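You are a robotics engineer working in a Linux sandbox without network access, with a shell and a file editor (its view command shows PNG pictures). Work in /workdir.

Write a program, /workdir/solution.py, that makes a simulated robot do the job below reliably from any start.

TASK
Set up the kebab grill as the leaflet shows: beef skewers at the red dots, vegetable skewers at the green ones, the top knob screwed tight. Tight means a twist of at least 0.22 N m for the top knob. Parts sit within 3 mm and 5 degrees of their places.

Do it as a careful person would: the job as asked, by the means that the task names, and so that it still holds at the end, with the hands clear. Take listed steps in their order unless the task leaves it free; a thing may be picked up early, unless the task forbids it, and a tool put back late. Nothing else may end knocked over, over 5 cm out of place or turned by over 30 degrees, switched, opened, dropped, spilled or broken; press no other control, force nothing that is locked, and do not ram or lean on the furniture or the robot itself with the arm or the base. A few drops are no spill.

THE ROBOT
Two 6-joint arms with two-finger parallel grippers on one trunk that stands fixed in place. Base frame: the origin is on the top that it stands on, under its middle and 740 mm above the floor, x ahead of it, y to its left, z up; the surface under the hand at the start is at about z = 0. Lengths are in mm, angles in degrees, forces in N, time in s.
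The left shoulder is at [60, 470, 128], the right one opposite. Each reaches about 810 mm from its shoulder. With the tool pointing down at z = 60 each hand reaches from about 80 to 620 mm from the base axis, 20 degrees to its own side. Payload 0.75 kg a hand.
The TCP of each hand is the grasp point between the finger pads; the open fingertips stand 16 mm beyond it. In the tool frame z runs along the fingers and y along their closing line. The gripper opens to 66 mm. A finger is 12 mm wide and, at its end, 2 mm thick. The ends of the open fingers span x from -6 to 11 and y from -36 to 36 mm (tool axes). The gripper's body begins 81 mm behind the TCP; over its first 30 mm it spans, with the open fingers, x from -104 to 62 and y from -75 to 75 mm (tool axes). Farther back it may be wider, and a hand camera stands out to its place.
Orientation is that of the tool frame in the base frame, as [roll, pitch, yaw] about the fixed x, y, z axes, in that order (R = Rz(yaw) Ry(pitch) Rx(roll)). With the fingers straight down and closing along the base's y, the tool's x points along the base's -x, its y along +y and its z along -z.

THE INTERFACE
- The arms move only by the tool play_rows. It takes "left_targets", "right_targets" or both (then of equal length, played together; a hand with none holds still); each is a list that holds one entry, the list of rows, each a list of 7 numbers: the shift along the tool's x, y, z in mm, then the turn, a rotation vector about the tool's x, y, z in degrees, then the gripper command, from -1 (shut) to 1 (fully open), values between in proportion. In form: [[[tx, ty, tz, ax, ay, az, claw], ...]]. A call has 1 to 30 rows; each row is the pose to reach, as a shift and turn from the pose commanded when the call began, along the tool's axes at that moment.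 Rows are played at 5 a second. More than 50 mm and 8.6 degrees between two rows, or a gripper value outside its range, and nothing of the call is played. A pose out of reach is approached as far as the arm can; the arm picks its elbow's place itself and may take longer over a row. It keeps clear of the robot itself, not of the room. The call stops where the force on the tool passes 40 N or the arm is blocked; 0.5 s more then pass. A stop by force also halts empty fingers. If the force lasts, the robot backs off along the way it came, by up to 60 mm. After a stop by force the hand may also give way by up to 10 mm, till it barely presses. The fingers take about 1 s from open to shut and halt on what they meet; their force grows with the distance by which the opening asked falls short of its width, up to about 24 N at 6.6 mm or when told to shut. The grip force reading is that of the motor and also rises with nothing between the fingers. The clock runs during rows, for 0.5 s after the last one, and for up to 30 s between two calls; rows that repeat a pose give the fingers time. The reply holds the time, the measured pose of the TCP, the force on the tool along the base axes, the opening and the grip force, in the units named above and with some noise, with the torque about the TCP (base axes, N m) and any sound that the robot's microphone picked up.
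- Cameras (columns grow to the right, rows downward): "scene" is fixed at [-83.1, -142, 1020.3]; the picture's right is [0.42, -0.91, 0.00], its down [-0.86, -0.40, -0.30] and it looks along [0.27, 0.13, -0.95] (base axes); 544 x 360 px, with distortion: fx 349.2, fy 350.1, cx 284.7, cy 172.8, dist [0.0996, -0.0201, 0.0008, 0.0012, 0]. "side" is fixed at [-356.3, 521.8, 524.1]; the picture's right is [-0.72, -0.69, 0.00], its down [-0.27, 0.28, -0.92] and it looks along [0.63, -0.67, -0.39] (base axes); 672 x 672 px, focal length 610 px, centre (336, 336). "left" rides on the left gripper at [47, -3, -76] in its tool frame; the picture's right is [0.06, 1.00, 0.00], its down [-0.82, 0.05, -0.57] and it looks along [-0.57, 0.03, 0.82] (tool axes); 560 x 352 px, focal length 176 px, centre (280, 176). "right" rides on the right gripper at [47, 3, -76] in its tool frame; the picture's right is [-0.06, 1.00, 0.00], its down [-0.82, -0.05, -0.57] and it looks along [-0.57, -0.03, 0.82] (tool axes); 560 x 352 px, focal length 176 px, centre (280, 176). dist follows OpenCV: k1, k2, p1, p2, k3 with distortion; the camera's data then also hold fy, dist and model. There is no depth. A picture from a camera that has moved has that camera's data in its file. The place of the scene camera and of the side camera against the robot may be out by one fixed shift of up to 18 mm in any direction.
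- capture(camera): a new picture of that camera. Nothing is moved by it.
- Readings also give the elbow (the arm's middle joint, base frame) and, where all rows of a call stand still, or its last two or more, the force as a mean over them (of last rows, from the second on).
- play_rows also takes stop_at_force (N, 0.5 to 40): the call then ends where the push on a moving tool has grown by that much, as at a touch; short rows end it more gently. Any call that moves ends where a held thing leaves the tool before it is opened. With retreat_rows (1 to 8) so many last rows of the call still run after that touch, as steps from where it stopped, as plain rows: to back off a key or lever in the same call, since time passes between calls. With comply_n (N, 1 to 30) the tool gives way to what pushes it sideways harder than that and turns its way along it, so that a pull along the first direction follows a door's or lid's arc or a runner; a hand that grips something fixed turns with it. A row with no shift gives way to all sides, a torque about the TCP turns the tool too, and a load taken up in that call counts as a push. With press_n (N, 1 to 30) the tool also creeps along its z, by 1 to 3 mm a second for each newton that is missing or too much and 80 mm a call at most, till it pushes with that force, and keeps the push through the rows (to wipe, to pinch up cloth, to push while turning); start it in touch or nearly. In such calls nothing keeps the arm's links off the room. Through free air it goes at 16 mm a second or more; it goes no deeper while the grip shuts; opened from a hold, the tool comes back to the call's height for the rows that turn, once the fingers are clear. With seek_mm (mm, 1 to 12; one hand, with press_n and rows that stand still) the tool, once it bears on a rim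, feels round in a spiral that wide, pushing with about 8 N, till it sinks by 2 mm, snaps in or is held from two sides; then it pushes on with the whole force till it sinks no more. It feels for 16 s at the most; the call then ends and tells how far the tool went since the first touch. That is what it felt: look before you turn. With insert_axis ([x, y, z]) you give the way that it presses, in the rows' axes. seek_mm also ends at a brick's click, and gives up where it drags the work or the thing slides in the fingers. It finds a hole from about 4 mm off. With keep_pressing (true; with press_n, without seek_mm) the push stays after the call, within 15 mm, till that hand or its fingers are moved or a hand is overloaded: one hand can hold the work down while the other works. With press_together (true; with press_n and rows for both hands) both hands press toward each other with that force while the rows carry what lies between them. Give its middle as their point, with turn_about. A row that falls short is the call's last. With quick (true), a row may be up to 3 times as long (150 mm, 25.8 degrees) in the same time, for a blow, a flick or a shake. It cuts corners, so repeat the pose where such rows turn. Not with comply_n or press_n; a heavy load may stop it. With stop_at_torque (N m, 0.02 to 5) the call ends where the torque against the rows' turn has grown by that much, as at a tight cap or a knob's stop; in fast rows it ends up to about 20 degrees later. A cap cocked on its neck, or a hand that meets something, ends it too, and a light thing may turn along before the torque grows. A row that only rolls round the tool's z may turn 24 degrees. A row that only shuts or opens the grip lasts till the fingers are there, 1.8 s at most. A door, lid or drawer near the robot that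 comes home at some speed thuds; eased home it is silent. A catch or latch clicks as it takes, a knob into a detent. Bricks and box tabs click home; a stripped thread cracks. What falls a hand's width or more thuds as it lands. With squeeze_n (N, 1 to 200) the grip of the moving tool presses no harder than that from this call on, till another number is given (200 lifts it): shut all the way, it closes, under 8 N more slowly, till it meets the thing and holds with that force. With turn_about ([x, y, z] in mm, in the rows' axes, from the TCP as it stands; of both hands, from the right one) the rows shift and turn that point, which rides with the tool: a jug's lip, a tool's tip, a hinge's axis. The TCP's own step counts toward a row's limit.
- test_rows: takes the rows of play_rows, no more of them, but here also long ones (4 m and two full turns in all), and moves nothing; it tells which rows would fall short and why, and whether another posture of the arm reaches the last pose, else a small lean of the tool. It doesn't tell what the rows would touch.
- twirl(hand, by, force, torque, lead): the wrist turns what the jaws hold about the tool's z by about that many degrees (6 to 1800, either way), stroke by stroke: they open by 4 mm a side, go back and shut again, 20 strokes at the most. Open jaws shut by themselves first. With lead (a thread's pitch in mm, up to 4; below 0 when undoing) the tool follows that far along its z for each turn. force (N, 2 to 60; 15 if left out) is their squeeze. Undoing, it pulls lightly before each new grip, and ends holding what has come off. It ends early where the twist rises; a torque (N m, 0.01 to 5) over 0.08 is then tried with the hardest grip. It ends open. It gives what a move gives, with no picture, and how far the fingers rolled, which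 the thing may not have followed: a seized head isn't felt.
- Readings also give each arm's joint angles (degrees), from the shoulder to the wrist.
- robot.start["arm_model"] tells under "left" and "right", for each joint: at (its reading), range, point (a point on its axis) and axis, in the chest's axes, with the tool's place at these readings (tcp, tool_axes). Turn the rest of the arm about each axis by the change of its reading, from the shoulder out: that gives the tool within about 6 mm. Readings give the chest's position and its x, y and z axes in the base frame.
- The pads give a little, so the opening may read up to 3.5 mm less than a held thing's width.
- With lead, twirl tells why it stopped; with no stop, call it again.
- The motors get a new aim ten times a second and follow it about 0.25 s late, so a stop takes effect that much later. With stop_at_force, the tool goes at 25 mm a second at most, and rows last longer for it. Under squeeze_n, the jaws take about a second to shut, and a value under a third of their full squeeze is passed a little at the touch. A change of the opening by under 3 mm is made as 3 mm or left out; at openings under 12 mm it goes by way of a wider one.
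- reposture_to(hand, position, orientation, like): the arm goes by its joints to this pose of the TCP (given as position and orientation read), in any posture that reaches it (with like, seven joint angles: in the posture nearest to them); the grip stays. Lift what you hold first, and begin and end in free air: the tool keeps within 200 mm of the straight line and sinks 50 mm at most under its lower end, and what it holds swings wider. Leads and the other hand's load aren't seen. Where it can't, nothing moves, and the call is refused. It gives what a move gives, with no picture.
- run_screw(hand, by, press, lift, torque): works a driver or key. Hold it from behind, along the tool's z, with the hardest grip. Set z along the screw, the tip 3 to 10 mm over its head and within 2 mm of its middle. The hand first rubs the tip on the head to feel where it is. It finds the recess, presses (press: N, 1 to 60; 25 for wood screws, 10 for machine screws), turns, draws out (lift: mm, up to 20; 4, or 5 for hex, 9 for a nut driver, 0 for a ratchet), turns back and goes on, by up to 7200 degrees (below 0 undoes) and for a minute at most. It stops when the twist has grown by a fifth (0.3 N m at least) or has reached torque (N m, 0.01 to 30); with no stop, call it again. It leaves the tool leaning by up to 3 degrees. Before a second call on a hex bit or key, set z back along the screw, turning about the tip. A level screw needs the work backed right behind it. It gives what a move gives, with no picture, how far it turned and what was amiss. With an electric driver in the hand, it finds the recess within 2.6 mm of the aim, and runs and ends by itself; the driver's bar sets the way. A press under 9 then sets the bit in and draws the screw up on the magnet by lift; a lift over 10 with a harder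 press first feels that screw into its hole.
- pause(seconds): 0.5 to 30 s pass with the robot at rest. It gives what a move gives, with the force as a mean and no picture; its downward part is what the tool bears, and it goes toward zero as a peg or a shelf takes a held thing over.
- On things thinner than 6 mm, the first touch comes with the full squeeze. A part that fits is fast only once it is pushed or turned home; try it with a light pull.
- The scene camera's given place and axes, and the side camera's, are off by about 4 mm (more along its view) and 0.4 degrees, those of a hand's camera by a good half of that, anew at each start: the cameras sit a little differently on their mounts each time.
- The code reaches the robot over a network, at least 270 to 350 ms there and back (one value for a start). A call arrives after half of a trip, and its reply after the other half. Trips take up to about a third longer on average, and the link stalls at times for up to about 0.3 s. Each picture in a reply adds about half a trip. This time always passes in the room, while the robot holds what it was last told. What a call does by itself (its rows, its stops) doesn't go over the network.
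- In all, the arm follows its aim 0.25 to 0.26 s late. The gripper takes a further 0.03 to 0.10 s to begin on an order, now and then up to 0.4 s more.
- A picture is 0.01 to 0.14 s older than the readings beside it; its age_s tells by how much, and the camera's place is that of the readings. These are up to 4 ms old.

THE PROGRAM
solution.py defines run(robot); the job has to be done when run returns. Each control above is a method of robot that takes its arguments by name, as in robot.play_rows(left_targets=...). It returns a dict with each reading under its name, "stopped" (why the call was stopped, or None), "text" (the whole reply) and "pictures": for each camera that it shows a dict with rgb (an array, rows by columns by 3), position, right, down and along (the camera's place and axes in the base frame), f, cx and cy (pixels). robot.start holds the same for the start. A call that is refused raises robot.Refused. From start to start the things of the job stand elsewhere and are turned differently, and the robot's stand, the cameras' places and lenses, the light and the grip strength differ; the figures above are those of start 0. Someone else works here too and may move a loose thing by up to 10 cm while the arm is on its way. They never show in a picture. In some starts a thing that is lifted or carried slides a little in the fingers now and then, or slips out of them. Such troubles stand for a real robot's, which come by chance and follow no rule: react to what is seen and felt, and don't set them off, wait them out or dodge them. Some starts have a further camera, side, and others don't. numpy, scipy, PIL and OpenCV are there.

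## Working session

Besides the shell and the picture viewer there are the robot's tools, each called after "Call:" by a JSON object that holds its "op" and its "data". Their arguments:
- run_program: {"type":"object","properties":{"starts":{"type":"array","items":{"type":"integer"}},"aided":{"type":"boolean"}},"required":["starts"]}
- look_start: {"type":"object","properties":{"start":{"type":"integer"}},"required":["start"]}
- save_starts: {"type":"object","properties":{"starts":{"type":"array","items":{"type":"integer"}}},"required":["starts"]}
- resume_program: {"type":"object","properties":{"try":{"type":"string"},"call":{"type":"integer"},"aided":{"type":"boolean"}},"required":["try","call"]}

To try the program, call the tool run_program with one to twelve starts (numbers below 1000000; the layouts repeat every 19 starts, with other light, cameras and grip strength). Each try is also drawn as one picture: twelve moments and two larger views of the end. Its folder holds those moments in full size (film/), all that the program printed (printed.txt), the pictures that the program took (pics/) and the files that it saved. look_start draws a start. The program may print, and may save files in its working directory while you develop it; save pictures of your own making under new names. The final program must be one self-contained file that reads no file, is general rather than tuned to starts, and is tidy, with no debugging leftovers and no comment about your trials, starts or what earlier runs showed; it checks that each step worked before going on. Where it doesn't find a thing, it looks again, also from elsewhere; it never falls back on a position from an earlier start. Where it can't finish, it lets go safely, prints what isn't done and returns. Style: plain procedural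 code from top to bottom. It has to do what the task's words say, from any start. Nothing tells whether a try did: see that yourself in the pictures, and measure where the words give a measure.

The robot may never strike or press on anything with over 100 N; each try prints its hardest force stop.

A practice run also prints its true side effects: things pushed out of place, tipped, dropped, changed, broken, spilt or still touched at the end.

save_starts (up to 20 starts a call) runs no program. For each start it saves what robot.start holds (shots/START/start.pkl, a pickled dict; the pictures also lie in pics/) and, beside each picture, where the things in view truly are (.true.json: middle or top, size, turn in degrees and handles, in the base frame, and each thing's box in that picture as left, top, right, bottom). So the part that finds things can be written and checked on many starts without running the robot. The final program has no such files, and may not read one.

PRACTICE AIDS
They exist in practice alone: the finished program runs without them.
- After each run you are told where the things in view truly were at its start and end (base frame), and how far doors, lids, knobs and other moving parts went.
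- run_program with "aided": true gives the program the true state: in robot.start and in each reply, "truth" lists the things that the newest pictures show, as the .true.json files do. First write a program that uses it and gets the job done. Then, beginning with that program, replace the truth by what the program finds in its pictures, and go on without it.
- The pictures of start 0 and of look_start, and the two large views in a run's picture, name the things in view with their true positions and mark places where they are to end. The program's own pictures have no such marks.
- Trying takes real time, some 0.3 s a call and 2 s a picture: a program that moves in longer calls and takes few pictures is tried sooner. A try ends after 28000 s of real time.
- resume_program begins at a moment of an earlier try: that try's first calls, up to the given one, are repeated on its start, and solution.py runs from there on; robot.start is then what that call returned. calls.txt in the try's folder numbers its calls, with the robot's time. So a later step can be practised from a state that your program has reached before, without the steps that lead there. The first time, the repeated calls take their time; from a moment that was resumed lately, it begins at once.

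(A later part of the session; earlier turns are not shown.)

```bash
cd /workdir && ls && wc -l src/*.py && cat mk.sh && cat src/h_work.py
```

```text
bak
d1.txt
d2.txt
dimfit.py
dry.py
fake.py
lib.py
mk.sh
pics
replay.py
runs
shots
solution.py
src
start0
t1.py
t10.py
t11.py
t12.py
t13.py
t14.py
t15.py
t16.py
t17.py
t18.py
t19.py
t2.py
t20.py
t21.py
t22.py
t23.py
t24.py
t25.py
t26.py
t27.py
t28.py
t29.py
t3.py
t30.py
t31.py
t32.py
t33.py
t34.py
t35.py
t36.py
t37.py
t38.py
t39.py
t4.py
t40.py
t41.py
t42.py
t43.py
t44.py
t45.py
t5.py
t50.py
t51.py
t52.py
t53.py
t54.py
t55.py
t56.py
t57.py
t58.py
t59.py
t6.py
t60.py
t61.py
t62.py
t63.py
t64.py
t65.py
t66.py
t67.py
t68.py
t69.py
t7.py
t8.py
t9.py
v.py
view
views003.pkl
views003b.pkl
   113 src/a_kin.py
   165 src/b_plan.py
   159 src/c_see.py
   226 src/d_move.py
   122 src/e_cal.py
    33 src/exp2.py
    46 src/exp_common.py
   193 src/f_parts.py
   245 src/g_survey.py
   131 src/g_zlost.py
   675 src/h_work.py
   112 src/kin.py
    47 src/vis0.py
    65 src/x_cal.py
    46 src/x_data.py
    41 src/x_dev.py
    32 src/y_exp1.py
    62 src/y_exp2.py
     9 src/y_full.py
  2522 total
#!/bin/bash
cd /workdir && cat src/[a-h]_*.py "$@" > solution.py && python -c "import ast;ast.parse(open('solution.py').read())" && wc -l solution.py


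# ---------------------------------------------------------------- choosing grasps

# height of the fingers' lowest corner on the part, how far they reach past its axis, its width, room to open, tilts by preference
GRASPS = {"collar": (1.5, 5, 56, 10, (53, 46, 57)), "guard": (141, 12, 45, 21, (50, 60, 40, 70)),
          "cup": (19, 11, 20, 24, (25, 33, 15, 42, 50)), "star": (5.5, 6, 25, 22, (20, 30, 10, 40, 50)),
          "knob": (3, 8, 33, 22, (20, 10, 28, 36)), **{k: (157, 8, 9.6, 26, (25, 35, 15, 45, 55)) for k in SKEWERS}}
# for a part that is only to be put elsewhere: the height at which it is pinched, and the widest angle from its axis
PINCHES = {"collar": (6, 160), "guard": (140, 120), "cup": (33, 90), "star": (12, 60), "knob": (11, 160), **{k: (168, 120) for k in SKEWERS}}
# height of the part's foot on the grill, how far above that it meets its guide, how far above it comes in, how far above it counts as home
SEATS = {"collar": (45, 175, 222, 4), "guard": (57, 10, 213, 5.5), "cup": (45, 12, 28, 4.5), "star": (222, 32, 46, 4),
         "knob": (247, 8, 24, 3), **{k: (60, 27, 42, 5) for k in SKEWERS}}
# how much better it is to have the camera above the fingers than under them
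OVERHEAD = {"collar": 0, "guard": 8, "cup": 3, "star": 0, "knob": 4, **{k: -12 for k in SKEWERS}}
AZIMUTHS = rad(np.arange(0, 360, 10))
BACK, LIFT = 45.0, 45.0


def grasp_pose(kind, tilt, roll, azimuth=0.0):
    """The tool's pose in the frame of the part that it holds."""
    low, past = GRASPS[kind][:2]
    return frame([0, 0, low + past * np.cos(tilt) + 6 * np.sin(tilt)], tool_axes(azimuth, tilt, roll)) @ frame([0, 0, past - 16])


def room_for(h, T, opening, skip=()):
    """How much room the arm has at each of these tool poses; the fingertips may come closer than the rest."""
    balls = hand_balls(opening)
    balls[:, 3] -= np.clip(balls[:, 2] + 20, 0, 30) * 0.3
    q = ik(h, T).reshape(-1, 6)
    return np.minimum(clearance(h, q, balls, tuple(skip) + (OTHER[h],)), 8 + joint_room(h, q)).reshape(T.shape[:-2])


def room_to_set(h, kind, T, top, skip=(), wide=0.75):
    """The room to back off from these tool poses, and to go straight up from them."""
    poses = [T @ frame([0, 0, -BACK])] + [raised(T, z) for z in np.linspace(0, top, 2 + int(top // 70))]
    return room_for(h, np.stack(poses), GRASPS[kind][2] + wide * GRASPS[kind][3], skip).min(0)


def room_to_take(h, part, G):
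    return room_to_set(h, part["kind"], part["T"] @ G, lift_for(part["kind"], part["T"]), [part["name"]], 1.0)


def lift_for(kind, T):
    """How far a part at this pose must be raised to be free, also of the post."""
    foot = apply(inv(grill["T"]), T[:3, 3])
    return max(SEATS[kind][0] + SEATS[kind][2] - foot[2], 10) if norm(foot[:2]) < 15 else LIFT


def seat_of(kind, place):
    """Where a part belongs: on the post, or on the peg of that number."""
    return grill["T"] @ frame(polar(0 if place is None else PEGS, (place or 0) * np.pi / 3, SEATS[kind][0]))


def choose_move(loose, places):
    """Takes the place that is hardest to fill, and gives it with the best part, hand and grasp, and the room that the arm has."""
    kind = loose[0]["kind"]
    G = np.array([[grasp_pose(kind, rad(tilt), roll, AZIMUTHS) for roll in (0, np.pi)] for tilt in GRASPS[kind][4]])
    take = np.array([[room_to_take(h, part, G) for h in HANDS] for part in loose])[..., None]
    q = np.array([[ik(h, part["T"] @ G) for h in HANDS] for part in loose])[..., None, :]
    liking = np.array([0, OVERHEAD[kind]])[:, None, None] - max(OVERHEAD[kind], 0) - 1.5 * np.arange(len(G))[:, None, None, None]
    liking = liking + 0.03 * np.minimum(take, 40) - 0.5 * np.abs(q[..., 3])
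    choices = []
    for place in places:
        T = seat_of(kind, place) @ G
        room = np.array([room_to_set(h, kind, T, SEATS[kind][2], [p["name"] for p in loose if on_seat(p, place, 30)]) for h in HANDS])
        room = np.minimum(take, room[..., None, :])
        if kind == "star":
            room = np.where(np.abs(wrap(AZIMUTHS[:, None] - AZIMUTHS, np.pi / 3)) < 0.01, room, -99)
        swirl = np.abs(q[..., 5] - np.array([ik(h, T)[..., None, :, 5] for h in HANDS]))
        worth = np.minimum(room, 18) + 3 * np.minimum(room - 6, 0) + liking - 3 * np.maximum(swirl - 2, 0)
        k = np.unravel_index(np.argmax(worth), worth.shape)
        choices.append((np.maximum(worth.max((1, 2, 3, 4, 5)), 0).sum(), place, loose[k[0]], HANDS[k[1]], G[k[2:5]], room[k]))
    return min(choices, key=lambda c: c[0] + 1000 * (c[-1] < 3))[1:]


def choose_pinch(part):
    """The hand and the grasp, as near the part's axis as can be, to take it from where it lies."""
    height, widest = PINCHES[part["kind"]]
    tilts = np.arange(20, widest + 1, 10)[:, None, None]
    G = frame([0, 0, height], tool_axes(AZIMUTHS, rad(tilts), np.array([[0], [np.pi]]))) @ frame([0, 0, min(GRASPS[part["kind"]][1], 7) - 16])
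    room = np.array([room_to_take(h, part, G) for h in HANDS])
    worth = np.minimum(room, 13) + 3 * np.minimum(room - 8, 0) - 0.15 * tilts + dice.uniform(0, 1, room.shape)
    k = np.unravel_index(np.argmax(worth), worth.shape)
    log("PINCH", part["name"], HANDS[k[0]], int(tilts.ravel()[k[1]]), int(k[2]), room[k])
    if room[k] < 2:
        trouble("there is no room to take the " + part["kind"])
    return HANDS[k[0]], G[k[1:]]


# ---------------------------------------------------------------- taking and carrying

def hold(h, part, G):
    """Notes the tool's pose on the part that it holds."""
    part["grasp"] = G
    balls = part_balls(part["kind"])
    arms[h]["load"] = np.c_[apply(inv(G), balls[:, :3]), balls[:, 3]]


def holding(h, part):
    return abs(arms[h]["opening"] + 1.5 - GRASPS[part["kind"]][2]) < 4.5


def check_hold(h, part):
    if not holding(h, part):
        trouble("the %s isn't in the fingers" % part["kind"])


def pinch_of(kind, G):
    """The frame on the part's axis where the pads press, with its y along their closing line."""
    return frame(apply(G, [0, 0, 16 - GRASPS[kind][1]]) * UP, turn(2, bearing(G[:3, 1]) - np.pi / 2))


def approach(h, part, G):
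    """Goes to just before the part, with a look at it from above and one from near."""
    kind, views = part["kind"], []
    park(OTHER[h])
    set_grip(h, GRASPS[kind][2] + GRASPS[kind][3])
    for lifts in ((80, 55, 30), (0,)):
        qs = ik(h, np.array([raised(part["T"] @ G @ frame([0, 0, -BACK]), z) for z in lifts]))
        if not any(travel(h, q) for q in qs[clearance(h, qs) > (12 if lifts[0] else 0)][:1]):
            if lifts[0]:
                continue
            trouble("there is no way to the " + kind)
        views.append(look(h))
        T, share = locate(views[-1:], kind, part["T"], 6 if len(views) > 1 else 22 if kind in SKEWERS else 14)
        log("locate", part["name"], share, T[:3, 3] - part["T"][:3, 3])
        if share < (0.4 if kind in SKEWERS else 0.5):
            trouble("the %s isn't where it was" % kind)
        T = T @ frame(R=turn(2, -wrap(bearing((inv(part["T"]) @ T)[:3, 0]), np.pi / 3) * (kind != "star")))
        part["T"] = T if len(views) == 1 or upright(T) else locate(views, kind, T, 3)[0]
        mark_part(part)


def grip(h, part, G):
    """Shuts the fingers on the part before them; the pads centre it and set its axis parallel to them."""
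    kind, T = part["kind"], part["T"]
    glide(h, T @ G @ frame([0, 0, -BACK + 10]), 0.3)
    glide(h, T @ G, 0.3)
    settle(h, (0, 0, 8), 1.2, 3)
    miss = miss_at(h, (0, 0, 8))
    if norm(miss) > 7:
        trouble("the fingers don't get round the " + kind)
    set_grip(h, 0)
    log("shut", miss, arms[h]["opening"], bot["reply"][h + "_grasp_force"])
    check_hold(h, part)
    pinch = pinch_of(kind, G)
    P = inv(arms[h]["T"]) @ T @ pinch
    P = nudge(np.r_[P[:3, 3] * [1, 0, 1], np.cross(P[:3, 2], unit(P[:3, 2] * [1, 0, 1]))]) @ frame(R=P[:3, :3])
    posts.pop(part["name"], None)
    hold(h, part, pinch @ inv(P))


def held_pose(h, part):
    return arms[h]["T"] @ inv(part["grasp"])


def lift(h, part):
    glide(h, raised(fk(h, arms[h]["goal"]), lift_for(part["kind"], held_pose(h, part))), 0.25)
    check_hold(h, part)


def bring(h, part, seats, top):
    """Carries the part to above that one of the seats which suits the arm best, and gives its number."""
    room = room_to_set(h, part["kind"], seats @ part["grasp"], top)
    qs = ik(h, raised(seats @ part["grasp"], top))
    worth = np.minimum(room, 20) - 0.5 * np.abs(qs[:, 3]) - 0.3 * np.abs(qs - arms[h]["q"]).sum(1)
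    best = [k for k in np.argsort(-worth)[:3] if room[k] > 1]
    for level in (True, False):
        for k in best:
            log("bring", level, room[k], deg(qs[k]))
            if travel(h, qs[k], 14, level):
                check_hold(h, part)
                return k
    trouble("there is no way to carry the " + part["kind"])


def measure_hold(h, part, view):
    """Finds in the hand's own picture how the part sits in the fingers."""
    kind, G = part["kind"], part["grasp"]
    pinch = pinch_of(kind, G)
    step, tip, most = {"star": (1.5, 3.0, 15), "guard": (1.0, 1.0, 30)}.get(kind, (0.75, 2.5, 20))
    x, z, pitch, yaw = (a.ravel() for a in np.meshgrid(np.arange(-4.5 // step, 5 // step + 1) * step, np.arange(-12, 4.1, 1.5),
                                                       rad(np.arange(-most, most + 0.1, tip)), rad(np.arange(-16, 17, 2) if kind == "star" else 0)))
    poses = view["tool"] @ inv(G) @ pinch @ frame(np.c_[x, 0 * x, z], turn(1, pitch) @ turn(2, yaw)) @ inv(pinch)
    score = edge_scores(view, part_edges(kind, G @ arms[h]["mount"]), inv(view["T"]) @ poses)
    cost = 0.004 * np.hypot(x, z) + (0.5 if kind == "knob" else 0.25) * np.abs(pitch)
    doubt = [1.0, 0.3, 1.0] + ([0.03] * 3 if kind == "star" else [0.008, 0.008 if kind == "knob" else 0.02, 1e-4])
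    T, share = best_fit([view], lambda _, C: part_edges(kind, C), poses, score, cost, pinch[2, 3], lambda T: ((T @ pinch)[:3, :3], doubt), 7)
    log("hold", kind, share, *(lambda D: (D[:3, 3], deg(rotvec(D[:3, :3]))))(inv(pinch) @ G @ inv(view["tool"]) @ T @ pinch))
    log("note", view.update(kind=kind, G0=G, G1=inv(T) @ view["tool"], holder=view["tool"], share=share))
    if share > 0.45:
        hold(h, part, inv(T) @ view["tool"])


def watch(h, part):
    """Takes the other hand to where it sees a held skewer from the side, clear of the holder's next moves; gives its picture or None."""
    T, closing = held_pose(h, part), arms[h]["T"][:3, 1]
    alike = np.array([p["T"][:3, 3] - T[:3, 3] for p in parts if p["kind"] == part["kind"] and p is not part])

    def liking(ways):
        aside = np.abs(np.cross(ways[:, None], alike)[..., 2]).min(1)
        return (0.02 + (ways @ closing) ** 4) * np.clip(aside / 40, 0.3, 1)

    walls, last = walls_round(T), ik(h, raised(arms[h]["T"], -50) @ frame([0, 0, -BACK]))
    sweep = np.vstack([arm_posts(h), arm_posts(h, last)]) - [0, 0, 0, 25, 0]
    posts["sweep"] = sweep[sweep[:, 2] > 8]
    P = apply(T, np.vstack([polar(8, np.arange(4) * np.pi / 2, z) for z in (5, 30, 60, 100)]))
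    view = peer(OTHER[h], P, walls, (110, 280), (-5, 28), liking)
    del posts["sweep"]
    return view


def sight_skewer(h, part, view, bare):
    """The grasp on a skewer as the other hand's picture shows it, by the food and by the rod's end if that is bare; None if unseen."""
    kind, G = part["kind"], part["grasp"]
    pinch = pinch_of(kind, G)

    def swung(pitch, z):
        return view["tools"][h] @ inv(G) @ pinch @ frame(polar(0, pitch, z), turn(1, pitch)) @ inv(pinch)

    pitch, z = (a.ravel() for a in np.meshgrid(rad(np.arange(-21, 21.1, 0.35)), np.arange(-15, 13 if bare else 28, 1.5)))
    score = food_scores(view, kind, swung(pitch, z)) - 0.4 * np.abs(pitch) - 0.005 * np.abs(z)
    k = np.argmax(score)
    fine = pitch[k] + rad(np.arange(-1.4, 1.41, 0.07))
    rod = rod_scores(view, swung(fine, z[k])) * np.exp(-0.5 * ((fine - pitch[k]) / rad(0.9)) ** 2)
    log("side", score[k], -165 * pitch[k], z[k], "rod", rod.max(), -165 * fine[np.argmax(rod)], "square", abs(unit(view["T"][:3, 3] - held_pose(h, part)[:3, 3]) @ arms[h]["T"][:3, 1]))
    log("note", view.update(kind=kind, G1=G, holder=view["tools"][h], side=True))
    if score[k] < 0.4:
        return None
    return inv(swung(fine[np.argmax(rod)] if bare and rod.max() > 40 else pitch[k], z[k] * (abs(z[k]) > 5))) @ view["tools"][h]


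def base_in_place(h, view):
    """Checks the base in a picture of that hand, past its load."""
    for *centre, r in arms[h]["load"]:
        cover(view, centre + r * np.vstack([np.eye(3), -np.eye(3)]) * 1.3, 2, arms[h]["mount"])
    return fit_base(view, 0.8)


# ---------------------------------------------------------------- setting parts on the grill

# The skewers are all left leaning the same way round the post. The star is turned to meet them, and then back to right them.
LEAN, STAR_TURN = 6.0, rad(-1.5)


def round_post(place):
    return grill["T"][:3, :3] @ polar(1, (place + 1.5) * np.pi / 3)


def on_seat(part, place, high=None):
    """Whether the part stands on that seat, or no higher than given above it."""
    kind = part["kind"]
    off = part["T"][:3, 3] - seat_of(kind, place)[:3, 3]
    return upright(part["T"]) and norm(off[:2]) < (11 if kind in SKEWERS else 4.5) and -8 < off[2] < (high or SEATS[kind][3])


def sits_well(part, place):
    """Whether the part is on its seat, a skewer with the right lean and the star with the right turn."""
    seat = seat_of(part["kind"], place)
    if part["kind"] in SKEWERS and norm((part["T"][:3, 3] - seat[:3, 3] - LEAN * round_post(place))[:2]) > 4.5:
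        return False
    if part["kind"] == "star" and abs(wrap(bearing((inv(seat) @ part["T"])[:3, 0]) - STAR_TURN, np.pi / 3)) > rad(2):
        return False
    return on_seat(part, place)


def note_placed(part, place):
< truncated lines 377-461 >
...SKEWERS else None
        G = sight_skewer(h, part, side, True) if side else None
        if G is not None:
            hold(h, part, G)
        aside = polar(4.0, bearing((seat @ part["grasp"])[:3, 2]) + np.pi * attempt) * (kind in SKEWERS and attempt > (3 if side else 0))
        leans = [(p["T"] - seat_of(p["kind"], p["place"]))[:3, 3] @ round_post(p["place"]) for p in parts if p["kind"] in SKEWERS and p["placed"]]
        if lower(h, part, frame(aside) @ seat @ frame(R=turn(2, np.mean(leans) / PEGS if kind == "star" else 0))):
            G = sight_skewer(h, part, look(OTHER[h]), False) if side else None
            tip = np.zeros(3) if G is None else apply(inv(seat) @ arms[h]["T"], inv(G)[:3, 3])
            if norm(tip[:2]) < 8 and tip[2] < 12:
                return seat
        sink(h, part, seat, top, 0.3)
    trouble("the %s doesn't go on" % kind)


def release(h, part):
    width, spare = GRASPS[part["kind"]][2:4]
    check_hold(h, part)
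    part["T"] = held_pose(h, part)
    set_grip(h, width + 0.75 * spare, 2)
    arms[h]["load"] = NOTHING
    glide(h, fk(h, arms[h]["goal"]) @ frame([0, 0, -BACK]), 0.3)


def above_seat(kind, seat):
    """The poses at which a part may be found on its guide."""
    return np.array([raised(seat, z) for z in np.arange(0, 1 if kind in SKEWERS else min(SEATS[kind][1], 25) + 5, 5)])


def leave(h, part, place, seat):
    """Gives the part its last touch, lets go and looks where it is."""
    kind, z = part["kind"], foot_of(h, part, seat)[2]
    aim = raised(seat, z - 3) @ frame(R=turn(2, STAR_TURN * (kind == "star")))
    if kind in SKEWERS:
        pivot = raised(seat, 13)[:3, 3]
        glide(h, nudge(np.r_[pivot, np.cross(UP, round_post(place)) * (LEAN + 1.5) / 155]) @ frame(-pivot) @ raised(aim, 2) @ part["grasp"], 0.1)
        settle(h, (0, 0, 8), 1.2, 3)
        aim = frame(LEAN * round_post(place)) @ aim
    else:
        sink(h, part, aim if z < 6 or kind != "star" else raised(held_pose(h, part), -3), 0)
    release(h, part)
    view = look(h)
    T, share = locate([view], kind, above_seat(kind, seat), 10 if kind in SKEWERS else 3, 0.5 if kind in SKEWERS else 4.0)
    part["T"] = T if share > 0.5 else raised(aim, 3)
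    part["touches"] += 1
    log("LEFT", part["name"], share, apply(frame(R=turn(2, -(place or 0) * np.pi / 3)) @ inv(seat_of(kind, place)), T[:3, 3]), deg(bearing((inv(seat) @ T)[:3, 0])))
    if not base_in_place(h, view):
        mark_part(part)
        find_base(h)
        if not on_seat(part, place):
            trouble("the base has been moved")
        return True
    return sits_well(part, place) or part["touches"] > 2 and (on_seat(part, place) or z < SEATS[kind][3])


def mount(h, part, G, place):
    """Takes the part and sets it in its place; where it doesn't sit well, grips it again and presses it home."""
    kind = part["kind"]
    approach(h, part, G)
    there = on_seat(part, place)
    grip(h, part, G)
    if there:
        seat = frame(seat_of(kind, place)[:3, 3], part["T"][:3, :3])
        seat = seat @ frame(R=turn(2, -wrap(bearing((inv(grill["T"]) @ seat)[:3, 0]), np.pi / 3) * (kind == "star")))
    else:
        lift(h, part)
        seat = insert(h, part, place)
    for attempt in range(4):
        if leave(h, part, place, seat):
            note_placed(part, place)
            return
        if attempt < 3:
            grip(h, part, G)
            if not push_home(h, part, seat, -7):
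                break
    trouble("the %s doesn't stay in its place" % kind)


def inspect_handles():
    """Looks from above how the skewers lean; the first that the star would miss counts as loose again."""
    view = look_down(apply(grill["T"], [0, 0, 240]), 0, 66, (110, 260))
    for part in [p for p in parts if p["kind"] in SKEWERS and p["placed"] and view]:
        T, share = locate([view], part["kind"], frame(seat_of(part["kind"], part["place"])[:3, 3]), 10, 0.5)
        log("handle", part["place"], share, apply(frame(R=turn(2, -part["place"] * np.pi / 3)) @ inv(seat_of(part["kind"], part["place"])), T[:3, 3]))
        part["T"] = T if share > 0.6 else part["T"]
        if not sits_well(part, part["place"]) and part["touches"] < 5:
            note_loose(part)
            return False
    return True


# ---------------------------------------------------------------- screwing the knob down

PITCH, TIGHT = 1.25, 0.33


def knob_poses(G, a, z):
    return seat_of("knob", None) @ frame(polar(0, a, z), turn(2, a)) @ G


def stroke_lengths(h, G, skip):
    """By how many steps the arm can turn the knob clockwise from each of the azimuths."""
    T = knob_poses(G, AZIMUTHS, 0)
    q = ik(h, T)
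    fits = (room_for(h, np.stack([T, raised(T, -10)]), 48, skip).min(0) > 9) & (np.abs(q - np.roll(q, 1, 0)).max(1) < 0.6)
    return [max(int(np.argmin(np.r_[np.roll(fits[::-1], k + 1)[:30], False])) - 1, 0) for k in range(len(fits))]


def knob_height(h, z):
    """The knob's height over its seat in a new picture, or None if it isn't seen near that height."""
    seat = seat_of("knob", None)
    T, share = locate([look(h)], "knob", np.array([raised(seat, z + dz) for dz in (0, -3, 3)]), 2, 2.0)
    log("knob at", share, apply(inv(seat), T[:3, 3]))
    return T[2, 3] - seat[2, 3] if share > 0.42 else None


def tighten(h, part, G, high, z):
    """Turns the knob on in small steps, reading the twist beyond that of the open hand; True once it is tight."""
    twists = []
    for k, a in enumerate(high - rad(np.arange(3, 49, 3))):
        if k == 3:
            set_grip(h, 0)
            check_hold(h, part)
        play(h, [ik(h, knob_poses(G, a, z))] * 3)
        twists.append(bot["reply"][h + "_moment"][2])
        net = np.array(twists[3:]) - np.median(twists[:3])
        log("  twist", 100 * np.array(twists[-1:]), 100 * net[-1:], arms[h]["opening"])
        if len(net) > 1 and net[-2:].min() > TIGHT:
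            return True
    return np.median(net[-6:]) > 0.25


def screw_down(part):
    """Turns the knob down the stud, stroke by stroke, till it is tight."""
    ways = [(h, grasp_pose("knob", rad(tilt), 0)) for h in HANDS for tilt in (20, 28)]
    lengths = np.array([stroke_lengths(h, G, [part["name"]]) for h, G in ways])
    i, k = np.unravel_index(np.argmax(lengths - np.array([0, 2, 0, 2])[:, None]), lengths.shape)
    (h, G), high, low = ways[i], AZIMUTHS[k], AZIMUTHS[k] - lengths[i, k] * AZIMUTHS[1]
    a, z, drop = (high + low) / 2, part["T"][2, 3] - seat_of("knob", None)[2, 3], PITCH * (high - low) / (2 * np.pi)
    log("range", deg(low), deg(high), z, i)
    bot["busy"] = h, part
    park(OTHER[h])
    set_grip(h, 52)
    if high - low < rad(50) or not travel(h, ik(h, knob_poses(G, a, z) @ frame([0, 0, -BACK]))):
        trouble("there is no way back to the knob")
    z = knob_height(h, z)
    if z is None:
        trouble("the knob isn't on the stud")
    glide(h, knob_poses(G, a, z), 0.3)
    stiff = False
    for stroke in range(int(14 * PITCH / drop)):
        follow(h, ik(h, knob_poses(G, np.linspace(a, high, 60), z)), 1.15)
        settle(h, (0, 0, 8), 1.5, 2)
        seen = knob_height(h, z) if stiff or stroke % 4 == 3 else None
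        z = z if seen is None else (z + seen) / 2
        if stiff and tighten(h, part, G, high, z):
            break
        if not stiff:
            set_grip(h, 0)
            check_hold(h, part)
        start = high - stiff * rad(48)
        stiff = follow(h, ik(h, knob_poses(G, np.linspace(start, low, 60), np.linspace(z, z - drop, 60))), 1.0, stop_at_torque=0.2)
        a = low + wrap(bearing((inv(knob_poses(G, low, 0) @ inv(G)) @ arms[h]["T"] @ inv(G))[:3, 0]) - (high - low) / 2) + (high - low) / 2
        z = max(z - drop * (high - a) / (high - low), -10)
        log("stroke", stroke, stiff, deg(a), z, apply(inv(seat_of("knob", None)), apply(arms[h]["T"], inv(G)[:3, 3])), bot["reply"][h + "_force"], 100 * np.array(bot["reply"][h + "_moment"]), arms[h]["opening"])
        set_grip(h, 46)
        if stiff:
            renew_aim(h)
    else:
        trouble("the knob doesn't get tight")
    set_grip(h, 50, 2)
    glide(h, fk(h, arms[h]["goal"]) @ frame([0, 0, -BACK]), 0.3)
    if z > -3.5:
        trouble("the knob is stuck high on the stud")
    part["tight"] = True


# ---------------------------------------------------------------- after a trouble

def put_down(h, part):
    """Puts the held part on a free piece of the table, as upright as the arm can; a long one that can't stand is laid down."""
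    kind, G = part["kind"], part["grasp"]
    spots = GRID[::8, ::8].reshape(-1, 3)
    spots = spots[(spots[:, 0] > 100) & (spots[:, 0] < 460) & (np.abs(spots[:, 1]) < 320)]
    worth = np.minimum(gap_to_posts(spots[:, None] + 5 * UP, 0, np.vstack(list(posts.values()))), size_of(kind) + 55) - 0.05 * np.abs(spots[:, 1])
    spots = spots[np.argsort(-worth - dice.uniform(0, 12, len(spots)))[:14]] + UP * grill["T"][2, 3]
    for tilt in rad([90, -90] if kind in SKEWERS else [0, 90, -90] if kind == "guard" else [0, 20, -20, 40, -40, 60, -60, 90, -90]):
        R = Rotation.from_rotvec(tilt * unit(G[:3, 1] * [1, 1, 0])).as_matrix()
        height = max(min(r, 14 if kind in SKEWERS else r) * abs(np.sin(tilt)) - foot * np.cos(tilt) for r, foot, _ in SHAPES[kind])
        rest = frame(UP * (height + 1) - R[:, 2] * [1, 1, 0] * SHAPES[kind][-1][2] / 2, R)
        seats = (frame(spots)[:, None] @ frame(R=turn(2, AZIMUTHS[::2])) @ rest).reshape(-1, 4, 4)
        room = np.minimum(room_to_set(h, kind, seats @ G, 50), clearance(h, ik(h, raised(seats @ G, 20))))
        if room.max() > 7:
            seats = seats[room > 7]
            seat = seats[bring(h, part, seats, 50)]
            log("PUT DOWN", part["name"], deg(tilt), seat[:3, 3])
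            sink(h, part, seat, 0)
            return release(h, part)
    trouble("there is no room to put the %s down" % kind)


def free_hand(h, part):
    """Puts down what the hand still holds, and takes both hands away; gives the pose at which the part was last had."""
    arm = arms[h]
    posts.pop("sweep", None)
    last = held_pose(h, part) if len(arm["load"]) else part["T"]
    if len(arm["load"]) and holding(h, part):
        lift(h, part)
        park(OTHER[h])
        put_down(h, part)
        last = part["T"]
    arm["load"] = NOTHING
    posts.pop(part["name"], None)
    if arm["opening"] < GRASPS[part["kind"]][2] + 6:
        set_grip(h, GRASPS[part["kind"]][2] + 0.75 * GRASPS[part["kind"]][3])
    for away in (lambda T: T @ frame([0, 0, -BACK]), lambda T: raised(T, 90)):
        T = fk(h, arm["goal"])
        gaps = clearance(h, line(h, T, away(T)))
        if gaps.min() > min(gaps[0], 8) - 3:
            glide(h, away(T))
    slabs["unknown"] = on_table(last[:3, 3]), np.array([130, 130, min(SHAPES[part["kind"]][-1][2] + 15, max(arm["T"][2, 3] - 40, 20))])
    for hand in (h, OTHER[h]):
        park(hand)
    del slabs["unknown"]
    return last


def recover(h, part):
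    """Frees the hand and finds the part again, which may have been moved, have fallen, or have slid into its place."""
    kind = part["kind"]
    note_loose(part)
    last = free_hand(h, part)
    if kind in SKEWERS and not any("grasp" in p for p in parts if p["kind"] in SKEWERS):
        return note_rack(look("scene"))
    near = [k for k in free_places(kind) if norm((last - seat_of(kind, k))[:2, 3]) < 20]
    guesses = [above_seat(kind, seat_of(kind, k)) for k in near] + [part["T"][None]] * int(norm((last - part["T"])[:2, 3]) < 20 and not near)
    find_again(part, apply(last, [0, 0, SHAPES[kind][-1][2] / 2]) * [1, 1, 0], guesses)
    if kind == "guard" and not upright(part["T"]):
        ends = part["T"], part["T"] @ frame([0, 0, SHAPES[kind][0][2]], turn(0, np.pi))
        part["T"] = max(ends, key=lambda T: choose_move([dict(part, T=T)], [None])[-1])
    for place in free_places(kind):
        if sits_well(part, place) or kind == "knob" and on_seat(dict(part, T=raised(part["T"], 5)), place):
            note_placed(part, place)


# ---------------------------------------------------------------- the job

STEPS = {"collar": [None], "guard": [None], "cup": range(6), SKEWERS[0]: (1, 3, 5), SKEWERS[1]: (0, 2, 4), "star": [None], "knob": [None]}


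def free_places(kind):
    return [k for k in STEPS[kind] if not any(p["kind"] == kind and p["placed"] and p["place"] == k for p in parts)]


def still_to_do():
    return [kind for kind in STEPS for _ in free_places(kind)] + ["tightening"] * (not any(p.get("tight") for p in parts))


def do_step(kind):
    """Sets one part of that kind, or brings one nearer to being set."""
    if kind == "tightening":
        return screw_down(next(p for p in parts if p["kind"] == "knob"))
    loose, places = [p for p in parts if p["kind"] == kind and not p["placed"]], free_places(kind)
    if not loose:
        bot["busy"] = HANDS[0], add_part(kind, on_table([280, 0]))
        trouble("a %s is still to be found" % kind)
    if kind == "star" and not inspect_handles():
        return None
    astray = [(p, k) for p in loose for k in places if norm((p["T"] - seat_of(kind, k))[:2, 3]) < 35]
    place, part, h, G, room = choose_move([astray[0][0]], [astray[0][1]]) if astray else choose_move(loose, places)
    log("MOUNT", part["name"], place, h, room, deg(np.arccos(-G[2, 2])), "under" if G[2, 0] < 0 else "over", deg(ik(h, part["T"] @ G)))
    bot["busy"] = h, part
    if room > 2:
        return mount(h, part, G, place)
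    h, G = choose_pinch(part)
    bot["busy"] = h, part
    approach(h, part, G)
    grip(h, part, G)
    return recover(h, part)


def assemble():
    """Does the leaflet's steps in their order, and recovers from a limited number of troubles."""
    troubles, shaken = 0, False
    for _ in range(60):
        if not still_to_do() or troubles > 12:
            return
        try:
            if shaken and bot["busy"]:
                recover(*bot["busy"])
            bot["busy"], shaken = None, False
            do_step(still_to_do()[0])
        except RuntimeError as why:
            print("Trying again:", why)
            log("TROUBLE", why)
            troubles, shaken = troubles + 1, True
        checkpoint("trouble" if shaken else "step")


def finish():
    """Leaves both hands empty and clear; a part that can't be put on the table is lowered till it rests on something."""
    for h in HANDS:
        try:
            if len(arms[h]["load"]):
                free_hand(*bot["busy"])
            park(h)
        except RuntimeError as why:
            print("While clearing up:", why)
            if len(arms[h]["load"]):
                follow(h, line(h, arms[h]["T"], raised(arms[h]["T"], 10 - arms[h]["T"][2, 3])), 0.2, stop_at_force=12)
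                set_grip(h, FULL, 3)


def run(robot):
    wake(robot)
    try:
        stand_clear()
        survey()
        assemble()
    except RuntimeError as why:
        print("Stopped:", why)
    finish()
    print("Not done: " + ", ".join(still_to_do()) if still_to_do() else "The grill is set up and its knob is tight.")
```

```bash
cd /workdir && sed -n 245,345p src/h_work.py
```

```text
def round_post(place):
    return grill["T"][:3, :3] @ polar(1, (place + 1.5) * np.pi / 3)


def on_seat(part, place, high=None):
    """Whether the part stands on that seat, or no higher than given above it."""
    kind = part["kind"]
    off = part["T"][:3, 3] - seat_of(kind, place)[:3, 3]
    return upright(part["T"]) and norm(off[:2]) < (11 if kind in SKEWERS else 4.5) and -8 < off[2] < (high or SEATS[kind][3])


def sits_well(part, place):
    """Whether the part is on its seat, a skewer with the right lean and the star with the right turn."""
    seat = seat_of(part["kind"], place)
    if part["kind"] in SKEWERS and norm((part["T"][:3, 3] - seat[:3, 3] - LEAN * round_post(place))[:2]) > 4.5:
        return False
    if part["kind"] == "star" and abs(wrap(bearing((inv(seat) @ part["T"])[:3, 0]) - STAR_TURN, np.pi / 3)) > rad(2):
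        return False
    return on_seat(part, place)


def note_placed(part, place):
    kind = part["kind"]
    part.update(placed=True, place=place)
    posts.pop(part["name"], None)
    x, y, z = apply(inv(grill["T"]), seat_of(kind, place)[:3, 3] + (LEAN / 2 * round_post(place) if kind in SKEWERS else 0))
    grill["on"][part["name"]] = [[x, y, r, z + foot, z + top] for r, foot, top in SHAPES[kind]]
    mark_base()


def note_loose(part):
    part["placed"] = False
    grill["on"].pop(part["name"], None)
    mark_part(part)


def foot_of(h, part, seat):
    return apply(inv(seat), held_pose(h, part)[:3, 3])


def sink(h, part, seat, z, pace=0.15):
    """Sends the part's foot to that height over the seat; gives the height that it gets to."""
    glide(h, raised(seat @ part["grasp"], z), pace)
    check_hold(h, part)
    log("  at", float(z), foot_of(h, part, seat), bot["reply"][h + "_force"])
    return foot_of(h, part, seat)[2]


def wiggle(h, part, seat, z, sizes=(1.5, 3.0, 4.5, 6.0)):
    """Circles and twists the part, ever wider, where it bears at that height; True as soon as it sinks."""
    a = np.arange(19) * np.pi / 6
    for size in sizes:
        ways = frame(polar(size * np.minimum(1, np.minimum(a, a[::-1])), 1.3 * a, z - 8), turn(2, rad(1.5 * size) * np.sin(a)))
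        play(h, ik(h, seat @ ways @ part["grasp"]))
        log("  wiggle", size, foot_of(h, part, seat)[2], bot["reply"][h + "_force"])
        if foot_of(h, part, seat)[2] < z - 3:
            return True
    return False


def push_home(h, part, seat, start):
    """Lowers the part along its guide till it bears, with a wiggle where it sticks; True if it may be let go there."""
    kind = part["kind"]
    home = 22 if kind == "star" else SEATS[kind][3]
    for level in np.linspace(max(start, -7), -7, 1 + int(np.ceil(max(start + 7, 0) / 22))):
        z = sink(h, part, seat, level)
        if z > max(level + 7, home):
            if kind in SKEWERS or not wiggle(h, part, seat, z):
                return False
            z = sink(h, part, seat, level)
    if kind in ("guard", "knob"):
        wiggle(h, part, seat, z, [2.0])
        z = sink(h, part, seat, -7)
    if z < -3.5:
        z = sink(h, part, seat, -13)
    return -7 < z < home


def lower(h, part, seat):
    """Lines the part up just over its guide and lowers it; True if it goes on."""
    (_, entry, top, _), foot = SEATS[part["kind"]], inv(part["grasp"])[:3, 3]
    if top > entry + 25:
        sink(h, part, seat, top, 0.2)
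        settle(h, foot, 1.5, 2)
    for level in np.linspace(top, entry + 6, 2 + (top - entry) // 24)[1:]:
        z = sink(h, part, seat, level)
        if z > level + 7 and not (part["kind"] not in SKEWERS and wiggle(h, part, seat, z)):
            return False
    settle(h, foot, 0.7, 4)
    return push_home(h, part, seat, entry - 11)


def insert(h, part, place):
    """Carries the held part to its place and onto its guide, measuring anew for each try; gives the seat, turned as the part is."""
    kind, top, spin = part["kind"], SEATS[part["kind"]][2], None
    turns = frame(R=turn(2, AZIMUTHS[::6] if kind == "star" else AZIMUTHS))
    for attempt in range(6 if kind in SKEWERS else 4):
        spin = turns[bring(h, part, seat_of(kind, place) @ turns, top)] if spin is None else spin
        view = look(h)
```

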